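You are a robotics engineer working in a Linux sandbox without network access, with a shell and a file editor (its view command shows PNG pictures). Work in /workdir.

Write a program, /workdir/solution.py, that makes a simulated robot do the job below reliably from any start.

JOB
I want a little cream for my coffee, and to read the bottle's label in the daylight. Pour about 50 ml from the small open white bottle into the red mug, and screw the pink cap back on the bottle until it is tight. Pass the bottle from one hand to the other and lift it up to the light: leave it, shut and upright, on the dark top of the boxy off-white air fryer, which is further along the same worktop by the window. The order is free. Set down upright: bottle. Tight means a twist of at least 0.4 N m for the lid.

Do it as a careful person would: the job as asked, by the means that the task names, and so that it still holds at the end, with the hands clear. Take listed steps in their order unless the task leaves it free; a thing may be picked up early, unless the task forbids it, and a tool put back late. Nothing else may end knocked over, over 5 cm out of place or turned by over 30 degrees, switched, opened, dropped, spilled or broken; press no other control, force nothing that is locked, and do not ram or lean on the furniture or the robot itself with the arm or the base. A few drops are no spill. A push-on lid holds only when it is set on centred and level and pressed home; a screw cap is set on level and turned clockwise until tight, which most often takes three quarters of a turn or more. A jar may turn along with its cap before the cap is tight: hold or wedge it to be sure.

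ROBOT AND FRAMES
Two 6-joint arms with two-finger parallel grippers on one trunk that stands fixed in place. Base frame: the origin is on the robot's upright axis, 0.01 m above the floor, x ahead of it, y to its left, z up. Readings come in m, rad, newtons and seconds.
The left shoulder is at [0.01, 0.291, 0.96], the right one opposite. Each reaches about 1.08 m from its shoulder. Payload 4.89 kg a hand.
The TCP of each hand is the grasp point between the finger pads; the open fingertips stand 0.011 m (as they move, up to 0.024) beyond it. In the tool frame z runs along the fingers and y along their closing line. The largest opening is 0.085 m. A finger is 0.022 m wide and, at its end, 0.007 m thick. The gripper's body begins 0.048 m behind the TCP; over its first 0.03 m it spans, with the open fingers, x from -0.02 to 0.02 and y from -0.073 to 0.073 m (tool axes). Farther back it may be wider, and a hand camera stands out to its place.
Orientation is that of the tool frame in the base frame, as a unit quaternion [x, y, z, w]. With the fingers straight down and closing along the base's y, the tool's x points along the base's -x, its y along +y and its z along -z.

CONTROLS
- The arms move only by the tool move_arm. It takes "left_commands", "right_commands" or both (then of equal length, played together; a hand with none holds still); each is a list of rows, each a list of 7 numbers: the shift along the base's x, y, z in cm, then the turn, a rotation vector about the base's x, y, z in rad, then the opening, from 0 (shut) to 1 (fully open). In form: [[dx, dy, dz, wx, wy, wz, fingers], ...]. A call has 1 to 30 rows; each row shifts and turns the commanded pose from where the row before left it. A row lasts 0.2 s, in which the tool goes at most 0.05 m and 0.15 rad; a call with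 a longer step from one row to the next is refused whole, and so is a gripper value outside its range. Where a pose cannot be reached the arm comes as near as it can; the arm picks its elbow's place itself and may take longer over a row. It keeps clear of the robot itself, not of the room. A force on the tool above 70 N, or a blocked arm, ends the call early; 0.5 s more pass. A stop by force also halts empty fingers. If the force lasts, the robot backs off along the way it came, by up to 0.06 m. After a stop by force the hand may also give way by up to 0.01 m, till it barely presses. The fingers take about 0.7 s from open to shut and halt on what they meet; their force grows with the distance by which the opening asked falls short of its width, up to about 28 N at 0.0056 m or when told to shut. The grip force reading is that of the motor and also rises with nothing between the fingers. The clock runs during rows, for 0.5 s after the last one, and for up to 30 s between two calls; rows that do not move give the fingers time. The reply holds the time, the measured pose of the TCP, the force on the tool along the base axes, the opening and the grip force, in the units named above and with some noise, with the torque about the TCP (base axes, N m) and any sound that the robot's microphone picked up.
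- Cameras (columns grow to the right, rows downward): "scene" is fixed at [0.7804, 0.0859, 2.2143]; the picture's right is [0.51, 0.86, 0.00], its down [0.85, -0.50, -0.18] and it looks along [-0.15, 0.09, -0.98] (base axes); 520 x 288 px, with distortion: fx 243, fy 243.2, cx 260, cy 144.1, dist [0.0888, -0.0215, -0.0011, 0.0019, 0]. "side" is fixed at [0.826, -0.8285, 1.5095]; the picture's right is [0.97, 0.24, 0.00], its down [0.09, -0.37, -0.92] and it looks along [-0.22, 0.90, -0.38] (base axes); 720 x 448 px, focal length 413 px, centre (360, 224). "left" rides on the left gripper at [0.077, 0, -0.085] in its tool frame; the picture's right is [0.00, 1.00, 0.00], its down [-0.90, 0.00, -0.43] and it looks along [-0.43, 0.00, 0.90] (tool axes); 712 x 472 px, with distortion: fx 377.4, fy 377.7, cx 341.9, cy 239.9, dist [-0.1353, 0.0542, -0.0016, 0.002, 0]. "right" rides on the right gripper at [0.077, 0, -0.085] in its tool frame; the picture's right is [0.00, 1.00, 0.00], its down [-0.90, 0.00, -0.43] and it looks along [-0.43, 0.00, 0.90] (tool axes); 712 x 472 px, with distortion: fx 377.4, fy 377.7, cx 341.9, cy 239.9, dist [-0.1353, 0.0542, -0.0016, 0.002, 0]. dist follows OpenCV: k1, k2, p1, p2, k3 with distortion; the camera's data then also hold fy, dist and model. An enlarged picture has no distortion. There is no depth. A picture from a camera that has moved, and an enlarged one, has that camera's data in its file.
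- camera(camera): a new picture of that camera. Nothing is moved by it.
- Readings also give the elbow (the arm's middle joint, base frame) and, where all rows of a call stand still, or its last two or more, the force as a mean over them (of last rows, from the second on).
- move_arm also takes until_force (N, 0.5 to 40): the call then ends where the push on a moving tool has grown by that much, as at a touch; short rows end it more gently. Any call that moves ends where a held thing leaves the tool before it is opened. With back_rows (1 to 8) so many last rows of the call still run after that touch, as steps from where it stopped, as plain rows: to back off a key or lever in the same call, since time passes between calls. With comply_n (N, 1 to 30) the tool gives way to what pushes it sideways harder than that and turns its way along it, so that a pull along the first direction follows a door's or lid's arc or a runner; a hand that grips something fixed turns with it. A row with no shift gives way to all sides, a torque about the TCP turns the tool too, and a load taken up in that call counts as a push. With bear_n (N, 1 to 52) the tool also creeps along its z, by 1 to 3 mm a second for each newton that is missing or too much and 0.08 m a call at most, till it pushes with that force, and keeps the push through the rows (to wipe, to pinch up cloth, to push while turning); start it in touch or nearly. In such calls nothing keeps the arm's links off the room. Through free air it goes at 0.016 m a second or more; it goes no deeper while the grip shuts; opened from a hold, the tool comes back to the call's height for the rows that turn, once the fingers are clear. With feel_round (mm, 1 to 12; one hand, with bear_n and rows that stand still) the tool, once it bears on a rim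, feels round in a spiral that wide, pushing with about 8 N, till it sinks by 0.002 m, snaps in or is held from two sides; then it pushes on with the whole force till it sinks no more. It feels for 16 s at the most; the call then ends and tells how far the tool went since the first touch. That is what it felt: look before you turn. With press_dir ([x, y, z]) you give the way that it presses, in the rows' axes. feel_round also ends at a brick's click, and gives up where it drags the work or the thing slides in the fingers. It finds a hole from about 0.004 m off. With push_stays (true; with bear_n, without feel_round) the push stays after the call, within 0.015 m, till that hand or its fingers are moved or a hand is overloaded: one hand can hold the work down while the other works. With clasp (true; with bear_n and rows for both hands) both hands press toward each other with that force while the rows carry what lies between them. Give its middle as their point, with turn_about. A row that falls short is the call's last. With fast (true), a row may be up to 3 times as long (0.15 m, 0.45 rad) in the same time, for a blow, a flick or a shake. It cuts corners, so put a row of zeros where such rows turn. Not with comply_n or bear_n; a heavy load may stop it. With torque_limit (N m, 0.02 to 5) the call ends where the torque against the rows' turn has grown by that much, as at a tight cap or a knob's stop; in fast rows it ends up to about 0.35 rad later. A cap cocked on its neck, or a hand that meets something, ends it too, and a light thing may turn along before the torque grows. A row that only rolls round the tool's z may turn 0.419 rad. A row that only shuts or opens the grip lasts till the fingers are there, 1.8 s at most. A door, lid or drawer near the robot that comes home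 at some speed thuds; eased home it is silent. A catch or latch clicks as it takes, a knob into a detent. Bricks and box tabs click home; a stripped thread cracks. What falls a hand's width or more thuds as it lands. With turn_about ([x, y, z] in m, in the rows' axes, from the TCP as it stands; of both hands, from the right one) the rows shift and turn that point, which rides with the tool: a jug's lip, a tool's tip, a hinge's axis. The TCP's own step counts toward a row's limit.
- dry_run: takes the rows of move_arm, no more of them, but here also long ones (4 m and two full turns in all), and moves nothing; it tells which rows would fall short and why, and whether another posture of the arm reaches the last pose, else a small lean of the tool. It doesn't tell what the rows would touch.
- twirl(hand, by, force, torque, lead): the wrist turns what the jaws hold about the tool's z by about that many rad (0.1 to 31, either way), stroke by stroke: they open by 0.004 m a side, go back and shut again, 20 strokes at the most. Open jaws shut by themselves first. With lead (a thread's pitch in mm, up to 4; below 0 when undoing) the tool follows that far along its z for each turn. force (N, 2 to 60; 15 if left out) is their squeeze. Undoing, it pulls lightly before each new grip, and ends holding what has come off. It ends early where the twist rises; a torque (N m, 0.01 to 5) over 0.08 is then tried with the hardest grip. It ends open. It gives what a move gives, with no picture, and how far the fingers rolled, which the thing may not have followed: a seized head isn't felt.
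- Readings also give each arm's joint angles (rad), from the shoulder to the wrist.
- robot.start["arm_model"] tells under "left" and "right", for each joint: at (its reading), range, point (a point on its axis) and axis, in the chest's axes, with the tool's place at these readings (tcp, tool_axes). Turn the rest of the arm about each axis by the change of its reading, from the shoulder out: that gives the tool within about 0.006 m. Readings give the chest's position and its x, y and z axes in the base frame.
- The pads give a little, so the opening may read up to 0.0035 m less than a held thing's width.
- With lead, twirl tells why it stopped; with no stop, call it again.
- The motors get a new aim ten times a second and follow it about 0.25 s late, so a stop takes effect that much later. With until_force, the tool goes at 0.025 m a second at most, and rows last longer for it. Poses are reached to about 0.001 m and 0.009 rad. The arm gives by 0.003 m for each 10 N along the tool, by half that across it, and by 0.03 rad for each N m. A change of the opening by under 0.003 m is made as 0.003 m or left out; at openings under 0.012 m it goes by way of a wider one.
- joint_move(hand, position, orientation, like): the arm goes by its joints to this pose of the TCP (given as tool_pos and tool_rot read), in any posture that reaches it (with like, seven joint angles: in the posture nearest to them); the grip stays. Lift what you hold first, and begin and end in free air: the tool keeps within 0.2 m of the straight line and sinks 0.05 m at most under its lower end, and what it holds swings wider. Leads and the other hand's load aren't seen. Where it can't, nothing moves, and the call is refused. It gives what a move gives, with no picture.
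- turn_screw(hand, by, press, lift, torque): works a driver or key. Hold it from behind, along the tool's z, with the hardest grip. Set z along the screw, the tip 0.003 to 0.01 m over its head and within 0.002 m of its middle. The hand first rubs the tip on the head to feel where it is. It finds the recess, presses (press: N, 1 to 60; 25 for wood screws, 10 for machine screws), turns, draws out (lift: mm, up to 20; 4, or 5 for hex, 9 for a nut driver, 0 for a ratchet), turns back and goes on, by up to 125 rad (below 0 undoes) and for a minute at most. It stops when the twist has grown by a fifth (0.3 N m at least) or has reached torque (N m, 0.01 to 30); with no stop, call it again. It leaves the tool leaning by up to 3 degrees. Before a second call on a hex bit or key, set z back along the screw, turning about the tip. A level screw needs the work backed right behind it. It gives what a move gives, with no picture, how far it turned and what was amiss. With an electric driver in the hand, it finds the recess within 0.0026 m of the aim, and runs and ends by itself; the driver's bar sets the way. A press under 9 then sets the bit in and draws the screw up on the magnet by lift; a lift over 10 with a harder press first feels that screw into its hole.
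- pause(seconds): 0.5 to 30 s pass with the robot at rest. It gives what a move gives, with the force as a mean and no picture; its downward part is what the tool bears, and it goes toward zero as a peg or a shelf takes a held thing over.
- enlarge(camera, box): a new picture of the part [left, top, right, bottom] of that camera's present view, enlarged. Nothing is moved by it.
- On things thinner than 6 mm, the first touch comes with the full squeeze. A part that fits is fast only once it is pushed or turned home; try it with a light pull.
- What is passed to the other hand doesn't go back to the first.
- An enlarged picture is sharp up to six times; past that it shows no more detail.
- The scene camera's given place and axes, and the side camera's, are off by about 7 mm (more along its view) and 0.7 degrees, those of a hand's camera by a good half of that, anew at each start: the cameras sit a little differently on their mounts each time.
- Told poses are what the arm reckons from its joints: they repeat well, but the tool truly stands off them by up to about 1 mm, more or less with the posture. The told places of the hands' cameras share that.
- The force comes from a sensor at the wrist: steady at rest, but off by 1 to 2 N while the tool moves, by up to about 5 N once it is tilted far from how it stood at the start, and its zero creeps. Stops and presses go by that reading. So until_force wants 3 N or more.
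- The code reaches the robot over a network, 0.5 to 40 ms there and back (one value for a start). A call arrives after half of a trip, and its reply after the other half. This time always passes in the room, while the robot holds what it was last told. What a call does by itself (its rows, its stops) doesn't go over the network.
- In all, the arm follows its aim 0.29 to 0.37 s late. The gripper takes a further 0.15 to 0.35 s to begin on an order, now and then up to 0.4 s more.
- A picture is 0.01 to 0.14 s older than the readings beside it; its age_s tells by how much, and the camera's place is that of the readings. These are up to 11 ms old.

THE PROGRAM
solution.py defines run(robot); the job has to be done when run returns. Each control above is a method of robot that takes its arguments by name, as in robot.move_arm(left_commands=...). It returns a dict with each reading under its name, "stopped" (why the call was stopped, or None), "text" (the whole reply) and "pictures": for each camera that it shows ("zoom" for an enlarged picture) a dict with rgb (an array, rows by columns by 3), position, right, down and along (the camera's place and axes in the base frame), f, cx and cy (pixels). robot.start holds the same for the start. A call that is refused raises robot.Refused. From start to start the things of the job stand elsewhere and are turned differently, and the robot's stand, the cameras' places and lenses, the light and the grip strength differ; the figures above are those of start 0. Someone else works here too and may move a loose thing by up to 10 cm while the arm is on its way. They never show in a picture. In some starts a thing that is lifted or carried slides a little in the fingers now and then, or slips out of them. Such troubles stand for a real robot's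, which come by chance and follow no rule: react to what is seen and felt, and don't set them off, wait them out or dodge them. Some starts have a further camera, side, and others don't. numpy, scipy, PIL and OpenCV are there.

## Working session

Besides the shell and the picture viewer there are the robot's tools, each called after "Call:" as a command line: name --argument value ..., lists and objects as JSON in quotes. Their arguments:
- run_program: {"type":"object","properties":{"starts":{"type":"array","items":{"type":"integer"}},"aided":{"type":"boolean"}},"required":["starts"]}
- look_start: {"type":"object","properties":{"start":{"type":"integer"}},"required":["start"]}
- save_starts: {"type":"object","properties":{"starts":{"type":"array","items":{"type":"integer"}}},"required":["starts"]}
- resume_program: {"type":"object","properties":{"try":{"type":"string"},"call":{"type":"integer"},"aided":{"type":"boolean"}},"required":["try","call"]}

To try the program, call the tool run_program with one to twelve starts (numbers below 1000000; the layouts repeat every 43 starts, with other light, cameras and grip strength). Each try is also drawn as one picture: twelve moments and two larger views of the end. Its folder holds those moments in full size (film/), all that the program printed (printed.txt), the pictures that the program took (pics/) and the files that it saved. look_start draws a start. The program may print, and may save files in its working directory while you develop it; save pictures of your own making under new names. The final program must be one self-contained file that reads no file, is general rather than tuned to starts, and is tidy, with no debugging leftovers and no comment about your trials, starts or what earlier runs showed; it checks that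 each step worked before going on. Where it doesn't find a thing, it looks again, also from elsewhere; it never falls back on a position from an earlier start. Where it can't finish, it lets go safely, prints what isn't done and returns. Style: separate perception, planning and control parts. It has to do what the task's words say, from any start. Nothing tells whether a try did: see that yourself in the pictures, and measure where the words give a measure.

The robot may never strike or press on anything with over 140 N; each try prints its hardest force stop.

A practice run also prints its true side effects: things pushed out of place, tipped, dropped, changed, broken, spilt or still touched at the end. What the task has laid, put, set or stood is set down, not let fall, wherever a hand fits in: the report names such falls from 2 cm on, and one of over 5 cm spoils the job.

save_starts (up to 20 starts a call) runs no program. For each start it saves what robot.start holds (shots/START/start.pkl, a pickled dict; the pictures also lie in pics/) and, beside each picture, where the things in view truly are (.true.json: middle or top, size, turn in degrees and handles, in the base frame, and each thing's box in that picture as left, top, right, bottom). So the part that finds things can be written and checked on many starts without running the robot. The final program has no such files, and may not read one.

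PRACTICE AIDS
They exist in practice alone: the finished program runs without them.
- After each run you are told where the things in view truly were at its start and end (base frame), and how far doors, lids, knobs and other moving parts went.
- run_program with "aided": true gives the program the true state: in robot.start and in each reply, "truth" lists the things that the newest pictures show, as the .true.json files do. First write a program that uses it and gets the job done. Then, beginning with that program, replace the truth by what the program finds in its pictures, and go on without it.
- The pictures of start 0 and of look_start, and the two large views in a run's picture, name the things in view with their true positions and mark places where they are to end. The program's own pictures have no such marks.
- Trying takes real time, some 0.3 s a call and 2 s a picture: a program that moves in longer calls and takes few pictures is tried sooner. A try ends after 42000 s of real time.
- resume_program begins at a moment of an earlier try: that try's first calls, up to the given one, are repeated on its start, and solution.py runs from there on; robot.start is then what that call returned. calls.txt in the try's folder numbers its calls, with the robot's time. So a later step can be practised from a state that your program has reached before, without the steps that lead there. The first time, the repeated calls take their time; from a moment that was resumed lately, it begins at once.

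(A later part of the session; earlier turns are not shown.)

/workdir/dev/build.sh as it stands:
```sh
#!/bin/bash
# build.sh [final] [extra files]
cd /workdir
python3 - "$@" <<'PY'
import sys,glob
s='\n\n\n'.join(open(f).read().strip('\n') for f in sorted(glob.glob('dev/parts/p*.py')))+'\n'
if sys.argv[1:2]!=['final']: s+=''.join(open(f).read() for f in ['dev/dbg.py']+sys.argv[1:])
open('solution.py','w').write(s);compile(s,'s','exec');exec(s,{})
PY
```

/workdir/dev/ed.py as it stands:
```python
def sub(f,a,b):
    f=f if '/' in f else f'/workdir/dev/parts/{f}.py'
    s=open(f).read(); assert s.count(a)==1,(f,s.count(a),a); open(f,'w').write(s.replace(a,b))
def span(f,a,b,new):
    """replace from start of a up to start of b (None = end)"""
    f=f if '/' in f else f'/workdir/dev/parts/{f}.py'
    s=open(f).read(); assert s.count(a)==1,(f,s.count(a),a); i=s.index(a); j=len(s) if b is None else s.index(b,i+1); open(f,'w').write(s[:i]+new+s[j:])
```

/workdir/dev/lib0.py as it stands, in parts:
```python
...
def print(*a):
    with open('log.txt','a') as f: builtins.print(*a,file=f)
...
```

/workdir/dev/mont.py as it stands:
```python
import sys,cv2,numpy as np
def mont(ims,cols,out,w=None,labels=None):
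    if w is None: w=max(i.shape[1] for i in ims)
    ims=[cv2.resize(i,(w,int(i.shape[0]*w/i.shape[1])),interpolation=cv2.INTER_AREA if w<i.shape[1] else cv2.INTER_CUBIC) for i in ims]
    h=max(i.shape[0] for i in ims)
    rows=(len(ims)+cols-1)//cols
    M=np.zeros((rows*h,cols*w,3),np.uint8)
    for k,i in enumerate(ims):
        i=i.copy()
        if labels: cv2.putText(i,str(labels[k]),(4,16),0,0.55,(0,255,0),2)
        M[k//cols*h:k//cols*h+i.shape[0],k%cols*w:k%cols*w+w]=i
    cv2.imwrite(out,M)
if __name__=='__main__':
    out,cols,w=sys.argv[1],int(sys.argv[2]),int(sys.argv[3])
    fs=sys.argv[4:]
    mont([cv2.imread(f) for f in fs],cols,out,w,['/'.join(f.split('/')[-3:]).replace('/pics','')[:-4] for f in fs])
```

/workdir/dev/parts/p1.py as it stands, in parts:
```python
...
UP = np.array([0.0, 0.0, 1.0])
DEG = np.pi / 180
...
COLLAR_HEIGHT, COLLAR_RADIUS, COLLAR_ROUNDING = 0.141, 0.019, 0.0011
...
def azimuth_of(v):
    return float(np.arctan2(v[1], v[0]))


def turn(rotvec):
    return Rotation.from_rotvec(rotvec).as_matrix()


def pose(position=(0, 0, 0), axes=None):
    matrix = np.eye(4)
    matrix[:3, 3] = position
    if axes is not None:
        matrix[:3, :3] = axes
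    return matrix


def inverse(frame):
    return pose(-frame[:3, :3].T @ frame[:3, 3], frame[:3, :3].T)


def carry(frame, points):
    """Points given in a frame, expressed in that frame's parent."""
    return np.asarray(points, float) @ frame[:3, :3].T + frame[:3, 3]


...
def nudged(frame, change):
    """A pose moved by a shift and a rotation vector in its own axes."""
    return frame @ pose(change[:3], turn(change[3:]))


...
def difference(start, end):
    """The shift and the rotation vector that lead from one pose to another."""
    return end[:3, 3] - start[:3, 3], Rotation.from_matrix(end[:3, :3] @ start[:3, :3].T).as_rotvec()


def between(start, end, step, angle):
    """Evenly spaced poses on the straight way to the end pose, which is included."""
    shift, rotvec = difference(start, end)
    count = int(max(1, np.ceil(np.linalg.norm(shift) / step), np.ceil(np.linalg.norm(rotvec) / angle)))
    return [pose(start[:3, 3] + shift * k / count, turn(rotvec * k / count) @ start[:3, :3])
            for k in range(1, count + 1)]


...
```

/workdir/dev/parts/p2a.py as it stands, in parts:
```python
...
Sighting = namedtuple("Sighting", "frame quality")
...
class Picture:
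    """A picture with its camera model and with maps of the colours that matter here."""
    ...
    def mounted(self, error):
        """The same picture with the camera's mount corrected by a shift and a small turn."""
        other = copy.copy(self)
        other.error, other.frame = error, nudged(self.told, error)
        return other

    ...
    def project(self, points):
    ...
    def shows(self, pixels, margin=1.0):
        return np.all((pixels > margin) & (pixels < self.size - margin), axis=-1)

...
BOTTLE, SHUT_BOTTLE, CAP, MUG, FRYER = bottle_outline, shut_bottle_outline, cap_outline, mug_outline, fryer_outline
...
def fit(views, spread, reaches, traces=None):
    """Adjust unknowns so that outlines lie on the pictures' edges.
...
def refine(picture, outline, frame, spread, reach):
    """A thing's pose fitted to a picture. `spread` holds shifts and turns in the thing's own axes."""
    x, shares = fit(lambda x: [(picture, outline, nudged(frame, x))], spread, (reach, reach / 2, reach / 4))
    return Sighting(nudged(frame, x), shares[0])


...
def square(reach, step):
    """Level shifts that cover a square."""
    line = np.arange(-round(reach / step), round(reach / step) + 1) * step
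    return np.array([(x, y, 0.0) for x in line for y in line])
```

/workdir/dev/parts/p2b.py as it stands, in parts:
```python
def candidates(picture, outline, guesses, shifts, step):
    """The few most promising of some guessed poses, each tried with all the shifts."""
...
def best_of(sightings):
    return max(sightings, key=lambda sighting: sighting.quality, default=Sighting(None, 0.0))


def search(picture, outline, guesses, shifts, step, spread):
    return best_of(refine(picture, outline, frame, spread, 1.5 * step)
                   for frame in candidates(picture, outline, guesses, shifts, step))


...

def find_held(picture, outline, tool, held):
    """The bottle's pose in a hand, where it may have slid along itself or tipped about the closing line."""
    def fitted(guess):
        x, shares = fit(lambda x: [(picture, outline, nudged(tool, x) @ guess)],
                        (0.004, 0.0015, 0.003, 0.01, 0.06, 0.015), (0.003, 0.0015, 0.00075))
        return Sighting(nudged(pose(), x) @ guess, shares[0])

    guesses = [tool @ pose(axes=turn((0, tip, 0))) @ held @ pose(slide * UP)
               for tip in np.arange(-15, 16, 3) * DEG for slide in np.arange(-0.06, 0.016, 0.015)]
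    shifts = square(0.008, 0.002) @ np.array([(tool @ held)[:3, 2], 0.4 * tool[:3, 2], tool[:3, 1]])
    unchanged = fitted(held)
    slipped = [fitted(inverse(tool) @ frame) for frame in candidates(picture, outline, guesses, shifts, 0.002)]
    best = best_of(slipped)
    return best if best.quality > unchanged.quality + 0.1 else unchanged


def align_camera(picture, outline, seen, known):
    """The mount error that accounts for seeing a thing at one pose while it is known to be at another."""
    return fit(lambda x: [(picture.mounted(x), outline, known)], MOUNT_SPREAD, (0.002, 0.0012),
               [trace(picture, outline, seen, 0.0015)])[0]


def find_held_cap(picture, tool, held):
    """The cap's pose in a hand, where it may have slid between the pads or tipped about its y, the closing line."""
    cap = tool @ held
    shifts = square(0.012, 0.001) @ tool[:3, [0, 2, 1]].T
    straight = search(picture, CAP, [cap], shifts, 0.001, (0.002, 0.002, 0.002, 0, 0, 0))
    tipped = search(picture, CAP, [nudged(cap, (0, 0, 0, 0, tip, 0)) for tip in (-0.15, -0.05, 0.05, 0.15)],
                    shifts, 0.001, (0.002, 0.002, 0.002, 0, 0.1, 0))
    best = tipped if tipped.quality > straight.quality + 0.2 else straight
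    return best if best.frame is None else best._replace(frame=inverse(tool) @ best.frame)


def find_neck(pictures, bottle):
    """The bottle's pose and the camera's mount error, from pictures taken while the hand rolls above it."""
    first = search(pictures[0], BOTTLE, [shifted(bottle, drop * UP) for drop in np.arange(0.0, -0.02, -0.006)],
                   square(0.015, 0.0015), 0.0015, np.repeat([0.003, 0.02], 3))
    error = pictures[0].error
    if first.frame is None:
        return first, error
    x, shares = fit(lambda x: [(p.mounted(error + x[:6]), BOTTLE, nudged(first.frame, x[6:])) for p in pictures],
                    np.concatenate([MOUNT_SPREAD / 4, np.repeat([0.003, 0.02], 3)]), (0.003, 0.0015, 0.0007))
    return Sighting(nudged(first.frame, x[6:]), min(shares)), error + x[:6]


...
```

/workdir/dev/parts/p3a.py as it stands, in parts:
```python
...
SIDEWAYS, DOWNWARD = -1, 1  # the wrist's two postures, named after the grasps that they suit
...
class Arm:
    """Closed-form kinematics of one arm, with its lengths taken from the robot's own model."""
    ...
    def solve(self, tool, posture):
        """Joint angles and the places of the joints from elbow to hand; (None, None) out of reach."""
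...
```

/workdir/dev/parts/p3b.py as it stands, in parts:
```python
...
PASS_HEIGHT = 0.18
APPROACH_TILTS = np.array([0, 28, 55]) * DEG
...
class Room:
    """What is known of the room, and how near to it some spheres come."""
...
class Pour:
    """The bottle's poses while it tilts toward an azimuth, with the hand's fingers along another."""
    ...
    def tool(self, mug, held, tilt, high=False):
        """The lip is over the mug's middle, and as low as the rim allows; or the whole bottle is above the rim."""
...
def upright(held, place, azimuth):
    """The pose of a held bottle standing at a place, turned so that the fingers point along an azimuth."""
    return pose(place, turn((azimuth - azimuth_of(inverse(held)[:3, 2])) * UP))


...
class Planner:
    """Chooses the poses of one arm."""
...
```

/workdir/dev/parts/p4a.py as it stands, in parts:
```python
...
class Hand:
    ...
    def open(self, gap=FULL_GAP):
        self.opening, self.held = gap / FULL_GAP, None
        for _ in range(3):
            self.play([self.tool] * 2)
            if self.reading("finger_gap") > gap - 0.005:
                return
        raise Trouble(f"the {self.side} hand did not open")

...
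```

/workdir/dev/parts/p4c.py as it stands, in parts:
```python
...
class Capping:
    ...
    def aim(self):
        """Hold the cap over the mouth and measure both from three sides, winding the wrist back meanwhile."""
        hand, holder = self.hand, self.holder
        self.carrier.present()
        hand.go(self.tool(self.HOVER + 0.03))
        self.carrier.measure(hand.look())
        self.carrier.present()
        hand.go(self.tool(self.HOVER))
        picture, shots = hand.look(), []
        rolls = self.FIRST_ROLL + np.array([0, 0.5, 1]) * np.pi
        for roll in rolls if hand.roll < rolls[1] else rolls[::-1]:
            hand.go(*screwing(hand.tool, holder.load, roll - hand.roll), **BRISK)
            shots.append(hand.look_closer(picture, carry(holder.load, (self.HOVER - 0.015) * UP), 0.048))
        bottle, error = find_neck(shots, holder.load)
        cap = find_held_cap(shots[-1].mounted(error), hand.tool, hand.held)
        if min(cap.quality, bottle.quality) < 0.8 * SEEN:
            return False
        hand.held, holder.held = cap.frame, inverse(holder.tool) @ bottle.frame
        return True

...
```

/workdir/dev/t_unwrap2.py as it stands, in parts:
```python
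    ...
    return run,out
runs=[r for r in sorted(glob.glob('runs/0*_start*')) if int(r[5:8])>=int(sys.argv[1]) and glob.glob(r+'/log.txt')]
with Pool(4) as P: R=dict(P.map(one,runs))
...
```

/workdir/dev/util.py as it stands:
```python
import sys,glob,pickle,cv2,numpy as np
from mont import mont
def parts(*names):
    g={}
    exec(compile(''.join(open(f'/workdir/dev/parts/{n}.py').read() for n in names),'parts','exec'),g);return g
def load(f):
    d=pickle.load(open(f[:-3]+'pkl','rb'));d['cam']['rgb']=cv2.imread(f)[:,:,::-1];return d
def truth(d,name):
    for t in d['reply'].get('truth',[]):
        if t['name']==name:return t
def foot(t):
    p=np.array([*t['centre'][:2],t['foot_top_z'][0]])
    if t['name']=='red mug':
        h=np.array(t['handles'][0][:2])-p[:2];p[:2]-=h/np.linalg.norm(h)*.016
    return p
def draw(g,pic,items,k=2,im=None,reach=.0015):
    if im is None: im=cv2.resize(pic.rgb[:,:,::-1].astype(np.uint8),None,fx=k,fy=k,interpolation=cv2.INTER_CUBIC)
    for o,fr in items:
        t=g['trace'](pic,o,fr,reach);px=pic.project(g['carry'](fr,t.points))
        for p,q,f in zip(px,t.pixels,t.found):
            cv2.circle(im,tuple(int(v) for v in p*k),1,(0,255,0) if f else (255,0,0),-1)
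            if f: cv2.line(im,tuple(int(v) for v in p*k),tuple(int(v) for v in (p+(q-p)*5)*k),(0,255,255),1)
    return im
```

```bash
cd /workdir; python3 dev/mont.py /tmp/u.png 3 460 runs/021_start504/x{123_right,130_right,135_rightZ,137_rightZ,139_rightZ,161_right}.png; python3 - <<'E'
import sys;sys.path.insert(0,'dev')
from util import *
for n in '123_right 130_right 133_right 135_rightZ 139_rightZ'.split():
    d=load(f'runs/021_start504/x{n}.png');t=truth(d,'lid');print(n,t and (t['centre'],t['tilt'],t['foot_top_z'],(np.linalg.inv(d['tool'])@np.r_[t['centre'],1]).round(4)),d['reply']['right_finger_gap'],d['reply']['right_grip_force'])
E
grep " F " runs/021_start504/log.txt | awk -F'[[|]' '$2>=124 && $2<=164' | cut -c1-170; grep "red mug\|>> pass_over\|>> fetch\|>> close_in\|>> aim\|>> lift_off" runs/021_start509/log.txt | cut -c1-120 | head -30
```

```text
123_right ([0.794, -0.049, 0.898], 0, [0.89, 0.906], array([-2.00e-03, -1.00e-04,  1.48e-02,  1.00e+00])) 0.0564 0.1
130_right ([0.58, 0.0, 1.313], 0, [1.305, 1.321], array([-5.e-04,  1.e-04, -2.e-04,  1.e+00])) 0.0364 38.6
133_right ([0.579, 0.001, 1.28], 0, [1.272, 1.288], array([-6.e-04,  4.e-04, -4.e-04,  1.e+00])) 0.0364 39.2
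135_rightZ ([0.579, 0.002, 1.28], 0, [1.272, 1.288], array([-1.e-04,  4.e-04, -5.e-04,  1.e+00])) 0.0364 39.2
139_rightZ ([0.582, -0.001, 1.283], 0, [1.275, 1.291], array([-1.0e-04, -3.0e-04, -3.7e-03,  1.0e+00])) 0.0364 39.3
[124|167.0]    F right move_arm [792.9, -49.4, 912.6] R [0.4, 0.1, 0.0] -0.02 0.0372 L [1.0, 0.9, 1.7] -0.19 0.0592 roll -0.16
[142|198.2]    F right move_arm [583.0, 0.3, 1230.3] R [0.0, 0.3, 1.1] 0.02 0.0364 L [0.4, -0.5, 1.6] -0.03 0.0592 roll -2.59
[143|200.0]    F right move_arm [583.1, 0.4, 1228.8] R [0.3, 0.3, 0.4] -0.01 0.0364 L [-0.2, -0.1, 1.8] 0.01 0.0592 roll -2.59
[145|204.8]    F right move_arm [583.6, 1.4, 1227.7] R [-0.1, -0.1, 0.6] 0.0 0.0364 L [0.0, -0.5, 1.7] 0.03 0.0592 roll -2.59
[146|206.2]    F right move_arm [583.8, 1.0, 1226.2] R [-0.2, 0.6, 0.0] -0.01 0.0364 L [1.1, 0.1, 2.4] -0.15 0.0592 roll -2.59
[148|210.9]    F right move_arm [581.8, 0.5, 1225.1] R [0.1, 0.3, 0.7] 0.0 0.0364 L [-0.1, 0.0, 2.7] 0.02 0.0592 roll -2.59
[149|212.6]    F right move_arm [582.0, 0.6, 1223.7] R [0.2, 0.0, -0.1] -0.01 0.0364 L [0.2, -0.1, 2.7] -0.03 0.0592 roll -2.59
[151|217.4]    F right move_arm [583.1, 0.7, 1222.5] R [0.0, 0.2, 0.1] 0.0 0.0364 L [-0.3, -0.2, 2.1] 0.04 0.0592 roll -2.59
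[152|219.0]    F right move_arm [583.0, 0.5, 1221.3] R [0.0, -0.1, 0.4] -0.01 0.0364 L [-0.2, -0.5, 2.1] 0.04 0.0592 roll -2.59
[154|223.7]    F right move_arm [583.7, -0.4, 1220.3] R [0.0, 0.4, 0.2] 0.0 0.0364 L [-0.1, -0.4, 2.3] 0.04 0.0592 roll -2.59
[155|225.2]    F right move_arm [583.3, -0.9, 1219.0] R [0.2, 0.7, 0.5] -0.02 0.0364 L [-0.2, -0.6, 2.0] 0.06 0.0592 roll -2.59
[157|231.0]    F right move_arm [585.9, -1.3, 1213.1] R [0.3, 0.2, 0.0] 0.01 0.0364 L [-0.1, -1.1, 1.7] 0.07 0.0592 roll -2.6
[158|232.6]    F right move_arm [584.9, -2.6, 1211.8] R [0.5, 0.4, 0.0] 0.02 0.0364 L [0.4, -0.4, 2.8] -0.05 0.0592 roll -2.6
[159|234.2]    F right move_arm [585.0, -2.6, 1211.8] R [0.0, 0.1, -0.1] 0.03 0.0564 L [0.3, -0.3, 2.6] -0.04 0.0592 roll -2.6
[160|235.2]    F right move_arm [579.4, -0.4, 1253.0] R [0.1, 0.8, 0.2] -0.01 0.0564 L [-0.2, -0.3, 2.1] 0.03 0.0592 roll -2.59
[161|235.2]    F right camera [579.4, -0.4, 1253.0] R [0.1, 0.8, 0.2] -0.01 0.0564 L [-0.2, -0.3, 2.1] 0.03 0.0592 roll -2.59
[162|236.8]    F right move_arm [579.6, -1.7, 1224.1] R [0.0, 0.4, 0.2] -0.01 0.0564 L [0.2, -0.3, 2.0] -0.01 0.0592 roll -2.6
[163|238.4]    F right move_arm [579.5, -1.7, 1224.1] R [-0.6, 0.0, 0.1] 0.02 0.0316 L [0.7, -0.5, 2.5] -0.11 0.0592 roll -2.6
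[164|239.5]    F right move_arm [578.7, -1.6, 1223.5] R [0.7, -0.1, 2.9] 0.22 0.0316 L [-0.5, 0.3, 1.6] -0.24 0.0592 roll -2.33
[3|3.6]    T red mug [0.747, -0.218, 0.948] 0
[31|67.5] >> close_in
[36|73.6] >> lift_off
[47|86.0]    T red mug [0.748, -0.22, 0.948] 0
[103|140.8] >> pass_over
[110|156.3]    T red mug [0.765, -0.263, 0.948] 0
[117|168.5] >> fetch
[122|183.3] >> close_in
[131|202.6] >> aim
```

View /tmp/u.png

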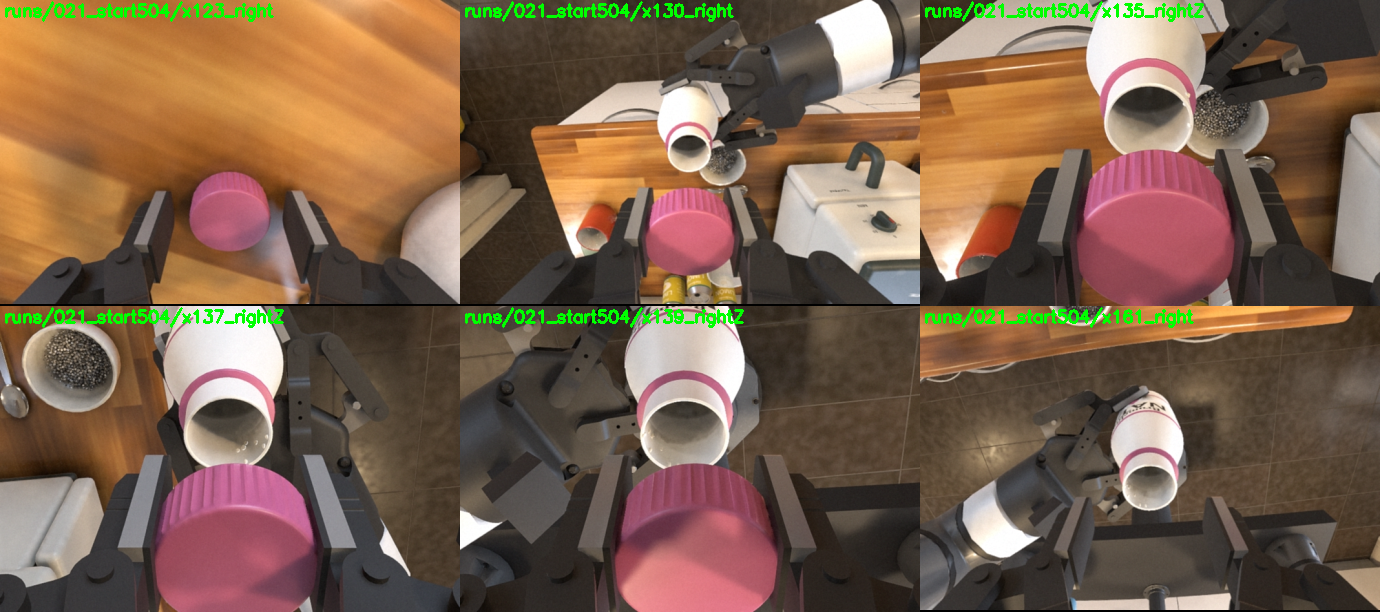

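```bash
cd /workdir; python3 - <<'E'
import sys;sys.path.insert(0,'dev')
from util import *
fs=[f for f in sorted(glob.glob('runs/021_start509/x*.png')) if 43<=int(f.split('/x')[1][:3])<=51 or 98<=int(f.split('/x')[1][:3])<=113]
for f in fs:
    d=load(f);t=truth(d,'red mug');b=truth(d,'cream bottle');print(f[-14:],t and (t['centre'],t['yaw'],t['tilt'],t['handles']),b and b['centre'],d['tool'][:3,3].round(3),d['tool'][:3,2].round(2),d['reply']['right_force'],d['room']['mug'][:2,3].round(3),d['room']['mug'][:2,0].round(2))
mont([cv2.imread(f) for f in fs[1:4]+fs[-3:]],3,'/tmp/u.png',440,[f[-14:] for f in fs[1:4]+fs[-3:]])
E
sed -n '44,48p;101,111p' runs/021_start509/calls.txt | cut -c1-140; ls runs/021_start509/film
```

```text
x043_right.png ([0.747, -0.218, 0.948], 180.0, 0, [[0.748, -0.168, 0.95]]) [0.843, -0.097, 1.041] [ 0.843 -0.097  1.041] [ 0.94 -0.32 -0.14] [-3.0, -0.1, -3.2] [ 0.747 -0.234] [0.03 1.  ]
x045_right.png ([0.747, -0.218, 0.948], 180.0, 0, [[0.748, -0.168, 0.95]]) [0.844, -0.097, 1.101] [ 0.843 -0.097  1.1  ] [ 0.94 -0.32 -0.13] [-2.8, 0.1, -3.2] [ 0.747 -0.234] [0.03 1.  ]
x047_right.png ([0.748, -0.22, 0.948], 174.0, 0, [[0.752, -0.17, 0.95]]) [0.71, -0.153, 1.065] [ 0.709 -0.17   1.082] [ 0.81  0.22 -0.55] [-1.1, -0.6, -2.6] [ 0.747 -0.234] [0.03 1.  ]
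x051_right.png ([0.748, -0.22, 0.948], 174.0, 0, [[0.752, -0.17, 0.95]]) [0.706, -0.149, 1.007] [ 0.706 -0.168  1.022] [ 0.78  0.29 -0.56] [-0.7, -0.9, -3.1] [ 0.746 -0.235] [0.03 1.  ]
x099_right.png ([0.748, -0.22, 0.948], 174.0, 0, [[0.752, -0.17, 0.95]]) [0.705, -0.147, 1.008] [ 0.705 -0.167  1.021] [ 0.75  0.33 -0.58] [-1.0, -0.1, -2.6] [ 0.746 -0.235] [0.03 1.  ]
x102_right.png ([0.748, -0.22, 0.948], 174.0, 0, [[0.752, -0.17, 0.95]]) [0.706, -0.147, 1.007] [ 0.706 -0.166  1.02 ] [ 0.75  0.33 -0.58] [-0.8, -0.5, -2.7] [ 0.746 -0.235] [0.03 1.  ]
x110_right.png ([0.765, -0.263, 0.948], 164.0, 0, [[0.779, -0.215, 0.95]]) [0.542, 0.01, 1.139] [0.538 0.    1.161] [ 0.42  0.9  -0.14] [0.2, -1.3, -4.4] [ 0.746 -0.235] [0.03 1.  ]
x113_right.png ([0.765, -0.263, 0.948], 164.0, 0, [[0.779, -0.215, 0.95]]) [0.54, 0.008, 1.139] [ 0.536 -0.002  1.161] [ 0.41  0.9  -0.15] [-6.2, -7.7, -5.5] [ 0.746 -0.235] [0.03 1.  ]
44 81.8 s move_arm
45 81.8 s camera
46 86.0 s move_arm
47 86.1 s camera
48 87.7 s move_arm
101 137.4 s pause
102 137.4 s camera
103 140.8 s move_arm
104 143.4 s move_arm
105 146.5 s move_arm
106 148.5 s joint_move
107 151.2 s move_arm
108 154.2 s move_arm
109 156.3 s move_arm
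110 156.3 s camera
111 158.8 s move_arm
00_0s.png
01_18s.png
02_38s.png
03_67s.png
04_86s.png
05_104s.png
06_122s.png
07_146s.png
08_174s.png
09_218s.png
10_256s.png
11_292s.png
```

View /tmp/u.png

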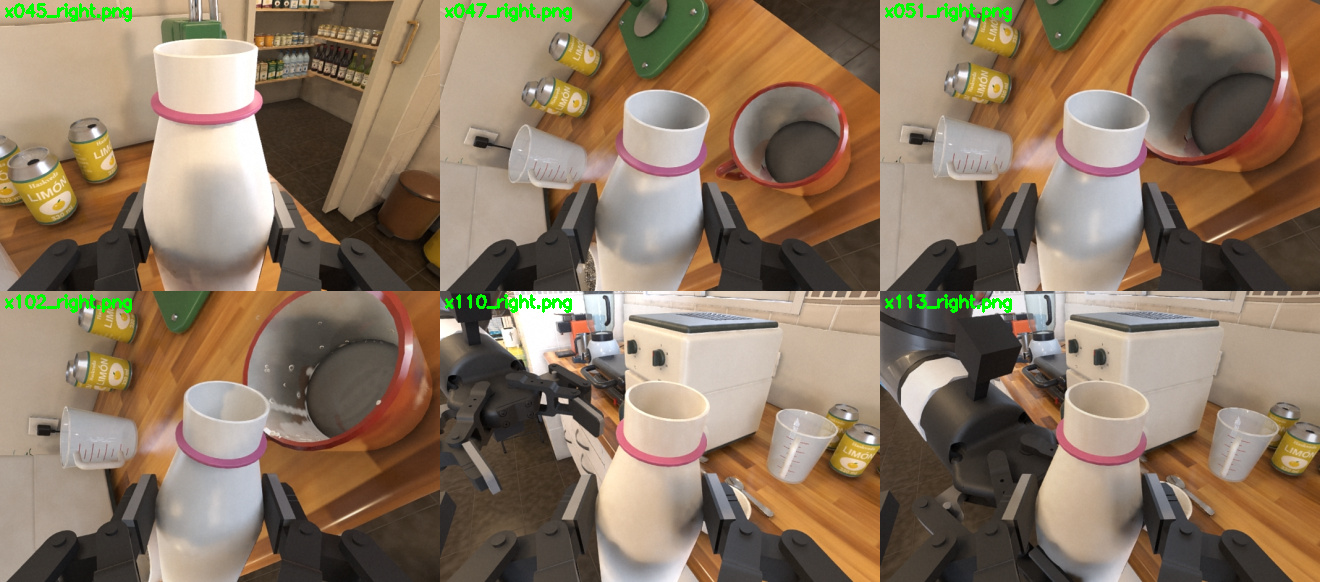

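```bash
cd /workdir; python3 dev/mont.py /tmp/u.png 3 500 runs/021_start509/film/0{4,6,7}*.png; ls runs/021_start509/pics | grep -E "^(046|103|104)"; python3 - <<'E'
import sys;sys.path.insert(0,'dev')
from util import *
globals().update(parts('p1','p2a','p2b','p3a','p3b'))
st=pickle.load(open('shots/36/start.pkl','rb'))
a=load('runs/021_start509/x045_right.png');b=load('runs/021_start509/x047_right.png')
room=Room();room.height=a['room']['height'];room.fryer=a['room']['fryer'];room.things={CAP:a['room']['cap'],MUG:a['room']['mug']}
print(room.height,a['room']['cap'][:3,3],a['reply']['right_joint angles'],b['reply']['right_joint angles'])
pl=Planner(Arm(st,'right'),room);held=b['held'];ax=(b['tool']@held)[:3,2];az=azimuth_of(ax)
for sk in 55,-55:
    w=Pour(az,az+sk*DEG);T=[w.tool(room.things[MUG],held,t,True) for t in APPROACH_TILTS]
    if np.abs(T[-1]-b['tool']).max()<.05:
        way=[a['tool']]+T
        for s,e in zip(way,way[1:]):
            for t in between(s,e,.05,.24): print(t[:3,3].round(3),(t@held)[:3,3].round(3),pl.arm.solve(t,SIDEWAYS)[0].round(2))
E
```

```text
0.9023459611344464 [ 0.77368037 -0.01140532  0.90234596] [0.428, 0.785, 0.0, 0.862, -0.108, -2.321, 0.131] [0.134, 0.346, 0.0, 1.384, -0.424, -1.459, 0.852]
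[ 0.817 -0.127  1.098] [ 0.818 -0.128  1.02 ] [ 0.38  0.64  0.    1.12  0.01 -2.22  0.11]
[ 0.791 -0.158  1.096] [ 0.792 -0.159  1.018] [ 0.33  0.51  0.    1.32  0.1  -2.1   0.08]
[ 0.765 -0.189  1.095] [ 0.766 -0.189  1.016] [ 0.27  0.4   0.    1.5   0.17 -1.98  0.06]
[ 0.738 -0.22   1.093] [ 0.739 -0.22   1.014] [ 0.19  0.29  0.    1.65  0.22 -1.84  0.04]
[ 0.733 -0.21   1.094] [ 0.727 -0.199  1.016] [ 0.2   0.3   0.    1.59  0.07 -1.82  0.2 ]
[ 0.727 -0.199  1.095] [ 0.715 -0.178  1.02 ] [ 0.2   0.3   0.    1.53 -0.07 -1.78  0.35]
[ 0.721 -0.189  1.096] [ 0.703 -0.158  1.026] [ 0.2   0.31  0.    1.47 -0.2  -1.72  0.49]
[ 0.715 -0.179  1.088] [ 0.69  -0.135  1.029] [ 0.17  0.33  0.    1.42 -0.33 -1.6   0.68]
[ 0.709 -0.17   1.081] [ 0.678 -0.114  1.035] [ 0.13  0.35  0.    1.39 -0.42 -1.45  0.85]
```

View /tmp/u.png

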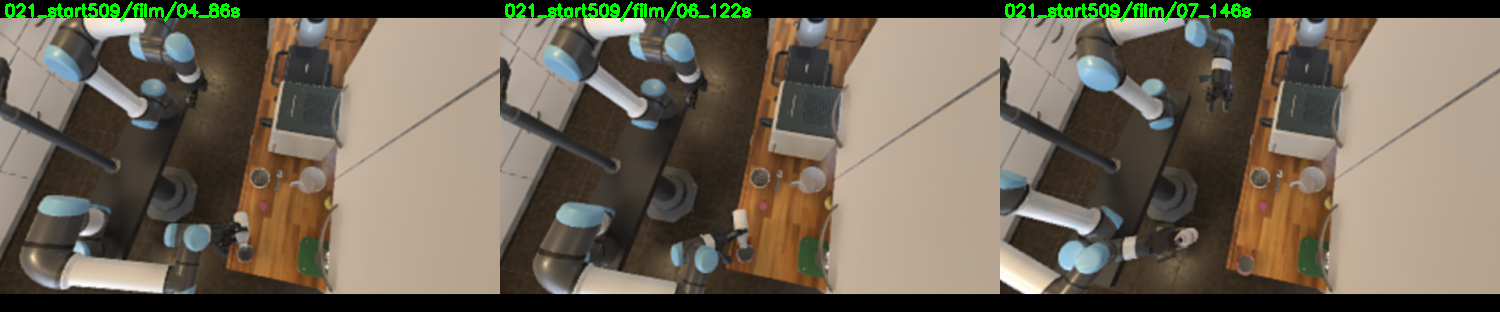

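```bash
cd /workdir; cat > dev/res1.py <<'E'

def run(robot):
    def show(tag,r):
        r2=robot.camera(camera='scene');t=[(t['centre'],t['yaw']) for t in r2['truth'] if t['name']=='red mug']
        print(tag,r['time_s'],r['right_tool_pos'],r['right_force'],t)
    print('arm_model' in robot.start)
    show('start',robot.start)
    R=dict(robot.start);tool=lambda:pose(R['right_tool_pos'],Rotation.from_quat(R['right_tool_rot']).as_matrix())
    held=np.array(HELD);az=azimuth_of((tool()@held)[:3,2]);w=Pour(az,az+55*DEG);mug=pose((.746,-.235,.9023))
    T=[w.tool(mug,held,t,True) for t in APPROACH_TILTS[::-1]]
    T+=between(T[-1],upright(held,np.array([.5,-.24,.9023+PASS_HEIGHT]),25*DEG)@inverse(held),.09,1)
    for k,e in enumerate(T):
        ts=[tool()]+between(tool(),e,.025,.12)
        R.update(robot.move_arm(right_commands=[[*(100*s).tolist(),*r.tolist(),0] for s,r in (difference(a,b) for a,b in zip(ts,ts[1:]))]));show(k,R)
E
python3 - <<'E'
import pickle
open('dev/res1.py','a').write('HELD='+str(pickle.load(open('runs/021_start509/x102_right.pkl','rb'))['held'].tolist())+'\n')
E
dev/build.sh dev/res1.py
```

```text
(no output)
```

Call:
resume_program --try "021_start509" --call 102 --aided true

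```text
start 509: the program ran to its end; ended at 147 s after 13 calls; force stops 0; side effects: cream bottle is still touched; picture: runs/022_start509/film.png
truly, at the start (base frame, m): cream bottle middle [0.843, -0.097, 0.981], turned 46.0 degrees; red mug middle [0.747, -0.218, 0.948], turned 180.0 degrees; air fryer middle [0.855, 0.407, 1.052], turned -85.0 degrees
truly, at the end (base frame, m): cream bottle middle [0.508, -0.235, 1.14], turned 87.0 degrees; red mug middle [0.766, -0.263, 0.948], turned 164.0 degrees; air fryer middle [0.855, 0.407, 1.052], turned -85.0 degrees; air fryer timer dial middle [0.712, 0.337, 1.138], turned to 0.0 degrees (shut 0.0, open 270.0); air fryer temperature dial middle [0.703, 0.453, 1.138], turned to 0.0 degrees (shut 0.0, open 270.0); lid middle [0.773, -0.011, 0.91], turned 5.0 degrees
truly, parts that move: air fryer timer dial turns from 0 (shut) to 270 (open) degrees: 0 at the start, 0 to 0 on the way, 0 at the end; air fryer temperature dial turns from 0 (shut) to 270 (open) degrees: 0 at the start, 0 to 0 on the way, 0 at the end; can crusher ram slides from 0 (shut) to 100 (open) mm: 0 at the start, 0 to 0 on the way, 0 at the end; can crusher lever turns from 0 (shut) to 125 (open) degrees: 0 at the start, 0 to 0 on the way, 0 at the end
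True
start 137.4 [0.7064, -0.1662, 1.0207] [-1.1, -0.4, -2.5] [([0.748, -0.22, 0.948], 174.0)]
0 138.8 [0.7082, -0.1714, 1.0809] [-0.7, -0.2, -3.0] [([0.748, -0.22, 0.948], 174.0)]
1 140.3 [0.7189, -0.1899, 1.0962] [-1.9, 0.2, -2.2] [([0.748, -0.22, 0.948], 174.0)]
2 142.2 [0.7371, -0.2209, 1.0925] [-2.5, 1.8, -2.8] [([0.766, -0.263, 0.949], 164.0)]
3 143.7 [0.6578, -0.2267, 1.1151] [-1.8, 0.0, -2.8] [([0.766, -0.263, 0.948], 164.0)]
4 145.2 [0.5791, -0.2338, 1.1382] [-1.5, -0.8, -3.0] [([0.766, -0.263, 0.948], 164.0)]
5 146.7 [0.4992, -0.2402, 1.1616] [-1.0, -0.9, -3.5] [([0.766, -0.263, 0.948], 164.0)]
```

```bash
cd /workdir; grep "find_held " runs/021_start509/log.txt | cut -c1-120 | head -14; cat > /tmp/e.py <<'E'
import sys;sys.path.insert(0,'dev')
from util import *
g=parts('p1','p2a','p2b');globals().update(g)
ims=[]
for n in 45,47,51,102,110:
    d=load(f'runs/021_start509/x{n:03d}_right.png');p=Picture(d['cam']).mounted(d['error']);s=find_held(p,BOTTLE,d['tool'],d['held'])
    best=best_of([refine(p,BOTTLE,d['tool']@pose(axes=turn((0,t*DEG,0)))@d['held']@pose(sl*UP),(.003,.003,.004,.05,.05,0),.003) for t in range(-30,31,5) for sl in (-.03,-.025,-.02,-.015,-.01,0)])
    gi=inverse(inverse(d['tool'])@best.frame)
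    print(n,d['reply']['right_finger_gap'],'found q%.2f'%s.quality,inverse(s.frame)[:3,3].round(4),inverse(s.frame)[2,2].round(3),'best q%.2f'%best.quality,gi[:3,3].round(4),gi[2,2].round(3),truth(d,'cream bottle')['tilt'])
    if n in(47,110):ims+=[draw(g,p,[(BOTTLE,d['tool']@s.frame)]),draw(g,p,[(BOTTLE,best.frame)])]
mont(ims,2,'/tmp/u.png',600)
E
python3 /tmp/e.py
```

```text
[39|76.9] find_held bottle -> q=0.96 [-77.6, 0.1, 12.1] z[0.99, -0.0, -0.143]
[41|78.2] find_held bottle -> q=0.96 [-77.7, -0.0, 11.5] z[0.99, 0.001, -0.141]
[43|79.7] find_held bottle -> q=0.96 [-77.8, 0.0, 12.2] z[0.99, 0.001, -0.142]
[45|81.8] find_held bottle -> q=0.97 [-77.7, 0.3, 11.9] z[0.99, 0.0, -0.141]
[47|86.0] find_held bottle -> q=0.11 [-77.9, 0.2, 9.9] z[0.989, -0.001, -0.147]
[110|156.3] find_held bottle -> q=0.23 [-70.0, -1.6, 31.6] z[0.937, 0.013, -0.349]
[113|161.1] find_held bottle -> q=0.31 [-77.6, -0.8, 39.1] z[0.916, 0.006, -0.401]
[116|166.2] find_held bottle -> q=0.69 [-62.3, 1.9, 2.8] z[0.993, -0.014, -0.121]
[134|208.2] find_held bottle -> q=0.67 [-69.1, 1.5, 9.3] z[0.976, -0.018, -0.217]
[150|228.0] find_held shut_bottle -> q=0.58 [-68.2, -0.5, 5.0] z[0.982, -0.001, -0.19]
[176|259.4] find_held shut_bottle -> q=0.76 [-66.5, 0.7, 6.1] z[0.979, -0.01, -0.204]
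[176|259.4] find_held bottle -> q=0.47 [-68.6, 0.7, 6.3] z[0.98, -0.008, -0.198]
[176|259.4] find_held shut_bottle -> q=0.76 [-66.5, 0.7, 6.1] z[0.979, -0.01, -0.204]
[177|259.4] find_held shut_bottle -> q=0.49 [-73.1, 0.4, 5.9] z[0.98, -0.022, -0.197]
45 0.0588 found q0.97 [-0.0006  0.0006  0.0786] -0.141 best q0.97 [-0.0006  0.0005  0.0786] -0.14 0
47 0.0595 found q0.11 [ 0.0017 -0.0004  0.0785] -0.147 best q0.26 [0.0003 0.0015 0.1015] -0.058 58
51 0.0595 found q0.21 [-0.0035  0.0019  0.099 ] -0.06 best q0.31 [-0.0015  0.0018  0.0985] -0.141 65
102 0.0595 found q0.27 [ 0.0055 -0.0011  0.1073] 0.139 best q0.28 [-0.0026  0.0025  0.099 ] -0.17 69
110 0.0595 found q0.23 [-0.0051  0.0011  0.0767] -0.349 best q0.23 [-0.0026  0.0003  0.09  ] -0.37 7
```

View /tmp/u.png

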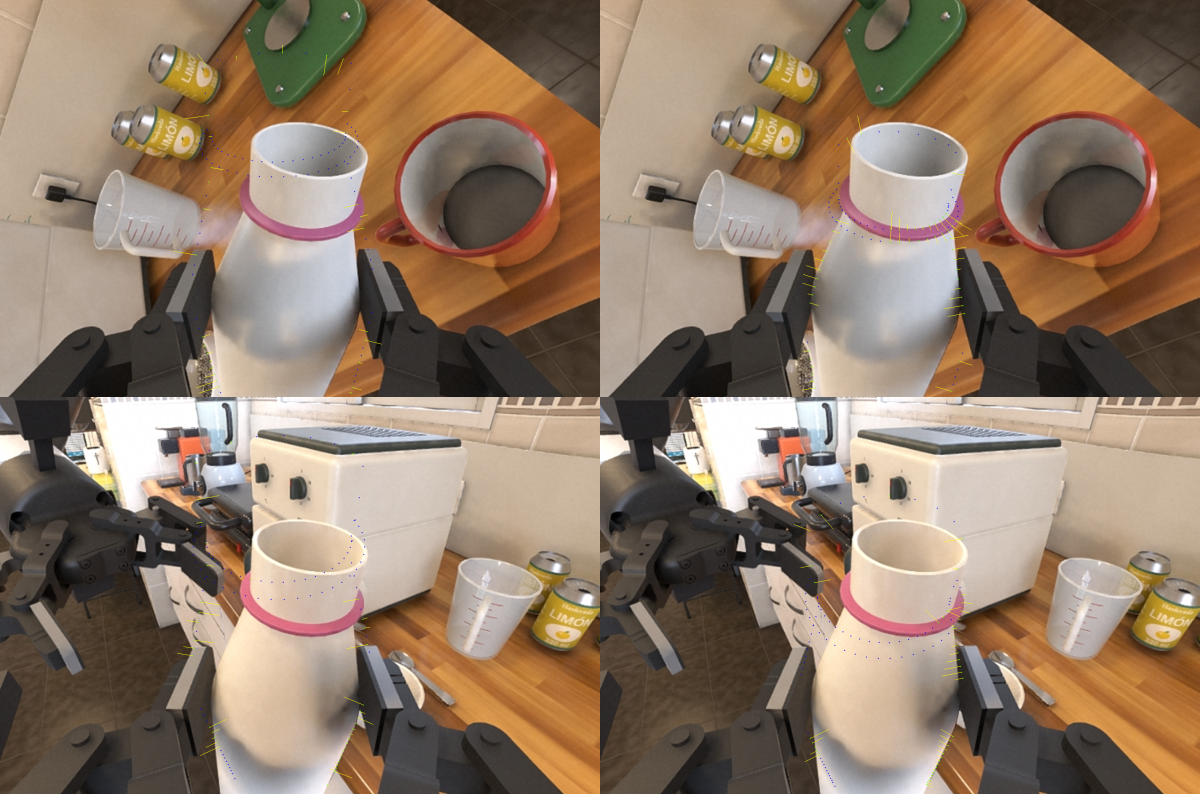

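```bash
cd /workdir; python3 - <<'E'
import sys;sys.path.insert(0,'dev')
from util import *
g=parts('p1','p2a','p2b');globals().update(g)
for n in 45,110,113:
    d=load(f'runs/021_start509/x{n:03d}_right.png');t=truth(d,'cream bottle');print(n,t['tilt'],t['foot_top_z'],t['size'],carry(inverse(d['tool']),t['centre']).round(4))
for n in 47,102,110:
    d=load(f'runs/021_start509/x{n:03d}_right.png');p=Picture(d['cam']).mounted(d['error'])
    best=best_of([refine(p,BOTTLE,d['tool']@pose((0,0,dz),turn((0,t*DEG,0)))@d['held']@pose(sl*UP),(.003,.003,.004,.05,.05,0),.003) for t in range(-12,13,4) for sl in (-.028,-.024,-.02,-.016) for dz in(.008,.012,.016)])
    gi=inverse(inverse(d['tool'])@best.frame);print(n,best.quality,gi[:3,3].round(4),gi[2,2].round(3))
E
```

```text
45 0 [1.021, 1.18] [0.06, 0.06, 0.158] [0.0011 0.0001 0.0005]
110 7 [1.057, 1.221] [0.06, 0.06, 0.158] [-0.0201 -0.0008  0.0136]
113 7 [1.057, 1.222] [0.06, 0.06, 0.158] [-0.02   -0.001   0.0139]
47 0.2786885245901639 [-0.0116  0.0061  0.1032] -0.277
102 0.6153846153846154 [-0.0081  0.0046  0.1013] -0.208
110 0.2540983606557377 [-0.0065  0.0029  0.0991] -0.364
```

```bash
cd /workdir; cp -r dev/parts dev/bak/parts_021; cd dev; python3 - <<'E'
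from ed import *
span('p2b','def find_held(','def align_camera','''def find_held(picture, outline, tool, held):
    """The bottle's pose in a hand, where it may have slid between the pads, tipped or leant to one side."""
    def fitted(guess, spread, *reaches):
        x, shares = fit(lambda x: [(picture, outline, nudged(tool, x) @ guess)], spread, (*reaches, 0.0015, 0.00075))
        return Sighting(nudged(pose(), x) @ guess, shares[0])

    unchanged = fitted(held, (0.004, 0.0015, 0.003, 0.01, 0.06, 0.015), 0.003)
    if unchanged.quality > 0.75:
        return unchanged
    guesses = [tool @ pose(axes=turn((0, tip, lean))) @ held @ pose(slide * UP)
               for tip in np.arange(-15, 16, 5) * DEG for lean in np.array([-6, 0, 6]) * DEG
               for slide in np.arange(-0.06, 0.016, 0.015)]
    shifts = square(0.008, 0.002) @ np.array([(tool @ held)[:3, 2], 1.25 * tool[:3, 2], tool[:3, 1]])
    slipped = best_of(fitted(inverse(tool) @ frame, (0.004, 0.002, 0.004, 0.01, 0.06, 0.06), 0.004, 0.003)
                      for frame in candidates(picture, outline, guesses, shifts, 0.002))
    return slipped if slipped.quality > unchanged.quality + 0.1 else unchanged


''')
span('p2b','def find_held_cap(','def find_neck','''def find_held_cap(picture, tool, held):
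    """The cap's pose in a hand, where it may have slid anywhere between the pads or tipped about the closing line."""
    cap = pose(carry(tool, (0, 0, 0.004)), (tool @ held)[:3, :3])
    shifts = square(0.02, 0.001) @ tool[:3, [0, 2, 1]].T
    straight = search(picture, CAP, [cap], shifts, 0.001, (0.002, 0.002, 0.002, 0, 0, 0))
    tipped = search(picture, CAP, [nudged(cap, (0, 0, 0, 0, tip, 0)) for tip in (-0.15, -0.05, 0.05, 0.15)],
                    shifts, 0.001, (0.002, 0.002, 0.002, 0, 0.1, 0))
    best = tipped if tipped.quality > straight.quality + 0.2 else straight
    return best if best.frame is None else best._replace(frame=inverse(tool) @ best.frame)


''')
E
cd ..; cat > dev/t_held3.py <<'E'
from util import *
import time
from multiprocessing import Pool
globals().update(parts('p1','p2a','p2b'))
def one(run):
    out=[];caps=[];log=open(run+'/log.txt').read().splitlines();k=0
    for l in log:
        n=int(l[1:l.index('|')]) if l[:1]=='[' and '|' in l else 0
        if 'find_held_cap' in l:
            for f in [f'{run}/x{n:03d}_rightZ.png',f'{run}/x{n-6:03d}_right.png']:
                if not glob.glob(f): continue
                d=load(f);p=Picture(d['cam']).mounted(d['error']);s=find_held_cap(p,d['tool'],d['held']);t=truth(d,'lid')
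                if t:caps.append((f[5:],round(s.quality,2),(1e3*s.frame[:3,3]).round(1).tolist(),(1e3*(carry(s.frame,.008*UP)-carry(inverse(d['tool']),t['centre']))).round(1).tolist()))
        if ' OBS ' in l: k+=1
        if 'find_held ' in l or (' OBS ' in l and k%3==0):
            for f in glob.glob(f'{run}/x{n:03d}_*t.png'):
                d=load(f)
                if d['held'] is None or d['held'][2,2]<-.8: continue
                p=Picture(d['cam']).mounted(d['error']);t0=time.process_time();s=find_held(p,SHUT_BOTTLE if 'shut' in l else BOTTLE,d['tool'],d['held'])
                ex,sh=p.shows(p.project([carry(d['tool']@h,COLLAR_HEIGHT*UP) for h in(d['held'],s.frame)]))
                out.append((f[5:],round(s.quality,2),bool(ex),bool(sh),round(1e3*inverse(d['held'])[2,3]),round(1e3*inverse(s.frame)[2,3]),round(np.arccos(min(1,s.frame[:3,2]@d['held'][:3,2]))/DEG,1),round(time.process_time()-t0,2)))
    return out,caps
runs=[r for r in sorted(glob.glob('runs/0*_start*')) if int(r[5:8])>=int(sys.argv[1]) and glob.glob(r+'/log.txt')]
with Pool(2) as P: R=P.map(one,runs)
O=sum((r[0] for r in R),[]);C=sum((r[1] for r in R),[])
print(len(O),np.percentile([o[1] for o in O if o[2]],[0,1,5,50]),max(o[-1] for o in O))
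for o in O:
    if (o[2] and (o[1]<.68 or abs(o[4]-o[5])>3 or o[6]>2.5)) or (not o[2] and o[3]): print(*o)
print('caps',np.percentile([c[1] for c in C],[0,5,50]),np.abs([c[3] for c in C]).max(0))
for c in C:
    if c[1]<.7 or c[2][2]<19: print(*c)
E
python3 dev/t_held3.py 19 | head -70
```

```text
521 [0.39 0.69 0.76 0.93] 0.4
019_start476/x028_right.png 0.85 True True 78 83 3.1 0.01
019_start476/x064_right.png 0.76 True True 78 82 1.5 0.01
019_start476/x213_left.png 0.85 False True 50 53 0.8 0.01
019_start478/x196_left.png 0.39 False True 42 46 17.6 0.39
019_start482/x174_left.png 0.45 False True 40 57 17.6 0.4
019_start484/x024_right.png 0.94 True True 79 90 0.1 0.3
019_start484/x129_right.png 0.85 True True 78 85 5.4 0.31
020_start498/x175_left.png 0.44 False True 39 72 14.0 0.37
020_start498/x177_left.png 0.46 False True 39 72 14.1 0.39
020_start498/x190_left.png 0.42 True True 72 72 0.2 0.37
020_start498/x193_left.png 0.43 True True 72 72 0.1 0.36
020_start498/x195_left.png 0.46 True True 72 72 0.1 0.34
020_start500/x182_left.png 0.37 False True 37 84 15.7 0.39
021_start497/x039_right.png 0.9 True True 78 91 0.1 0.29
021_start497/x144_right.png 0.76 True True 79 83 3.6 0.28
021_start500/x165_left.png 0.33 False True 40 88 15.8 0.34
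021_start506/x041_right.png 0.93 True True 78 109 0.7 0.27
021_start506/x071_right.png 0.94 True True 79 109 0.3 0.27
021_start506/x182_right.png 0.83 True True 80 85 2.8 0.29
021_start509/x047_right.png 0.89 True True 79 102 7.7 0.27
021_start509/x057_right.png 0.86 True True 79 101 7.7 0.28
021_start509/x066_right.png 0.91 True True 79 101 7.5 0.28
021_start509/x075_right.png 0.9 True True 79 101 7.6 0.27
021_start509/x084_right.png 0.91 True True 79 101 7.6 0.27
021_start509/x093_right.png 0.93 True True 79 101 7.7 0.28
021_start509/x102_right.png 0.91 True True 79 101 7.8 0.28
021_start509/x110_right.png 0.9 True True 79 102 7.4 0.29
021_start509/x113_right.png 0.85 True True 79 102 7.2 0.28
021_start509/x177_left.png 0.39 True True 66 65 1.8 0.36
021_start509/x179_left.png 0.71 True True 66 79 7.7 0.37
caps [0.43 0.74 0.83] [3.7 1.7 8.1]
019_start474/x131_rightZ.png 0.89 [0.6, -0.5, 16.3] [-0.8, -1.4, -1.2]
019_start474/x125_right.png 0.78 [0.6, -0.9, 16.7] [0.4, -0.2, -0.7]
019_start474/x157_rightZ.png 0.91 [0.8, -0.8, 16.2] [-0.4, 0.4, -1.6]
019_start474/x151_right.png 0.79 [0.4, -0.3, 16.1] [-1.6, -1.7, -1.3]
019_start474/x183_rightZ.png 0.89 [0.9, -0.1, 16.1] [-0.6, -1.2, -1.4]
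019_start474/x177_right.png 0.77 [0.7, -0.4, 16.6] [0.3, 0.9, -0.4]
019_start474/x209_rightZ.png 0.89 [0.7, -0.7, 16.1] [0.1, 0.4, -0.8]
019_start474/x203_right.png 0.8 [0.8, -0.3, 16.4] [-1.5, -1.1, -1.0]
019_start474/x234_rightZ.png 0.94 [0.9, -0.6, 9.5] [-1.3, -1.1, -1.5]
019_start474/x228_right.png 0.77 [0.7, -0.3, 16.2] [-0.4, -0.1, -1.5]
019_start482/x131_rightZ.png 0.77 [0.7, 0.0, 16.9] [-0.4, -0.1, -1.2]
019_start482/x125_right.png 0.79 [0.6, 0.3, 17.8] [-0.4, -0.3, -0.4]
019_start488/x185_rightZ.png 0.78 [-0.1, 0.3, 16.9] [-0.2, 0.1, -0.6]
021_start504/x139_rightZ.png 0.9 [-0.7, -0.1, 4.5] [-0.6, 0.2, 0.2]
021_start504/x133_right.png 0.79 [-0.5, -0.3, 8.0] [0.1, -0.7, 0.4]
021_start506/x215_rightZ.png 0.77 [-0.2, 0.4, 18.0] [0.5, 0.5, -0.6]
021_start509/x143_rightZ.png 0.61 [0.9, 0.0, 27.8] [1.7, -0.3, -4.7]
021_start509/x137_right.png 0.43 [3.5, -0.1, 24.0] [3.7, -0.1, -8.1]
```

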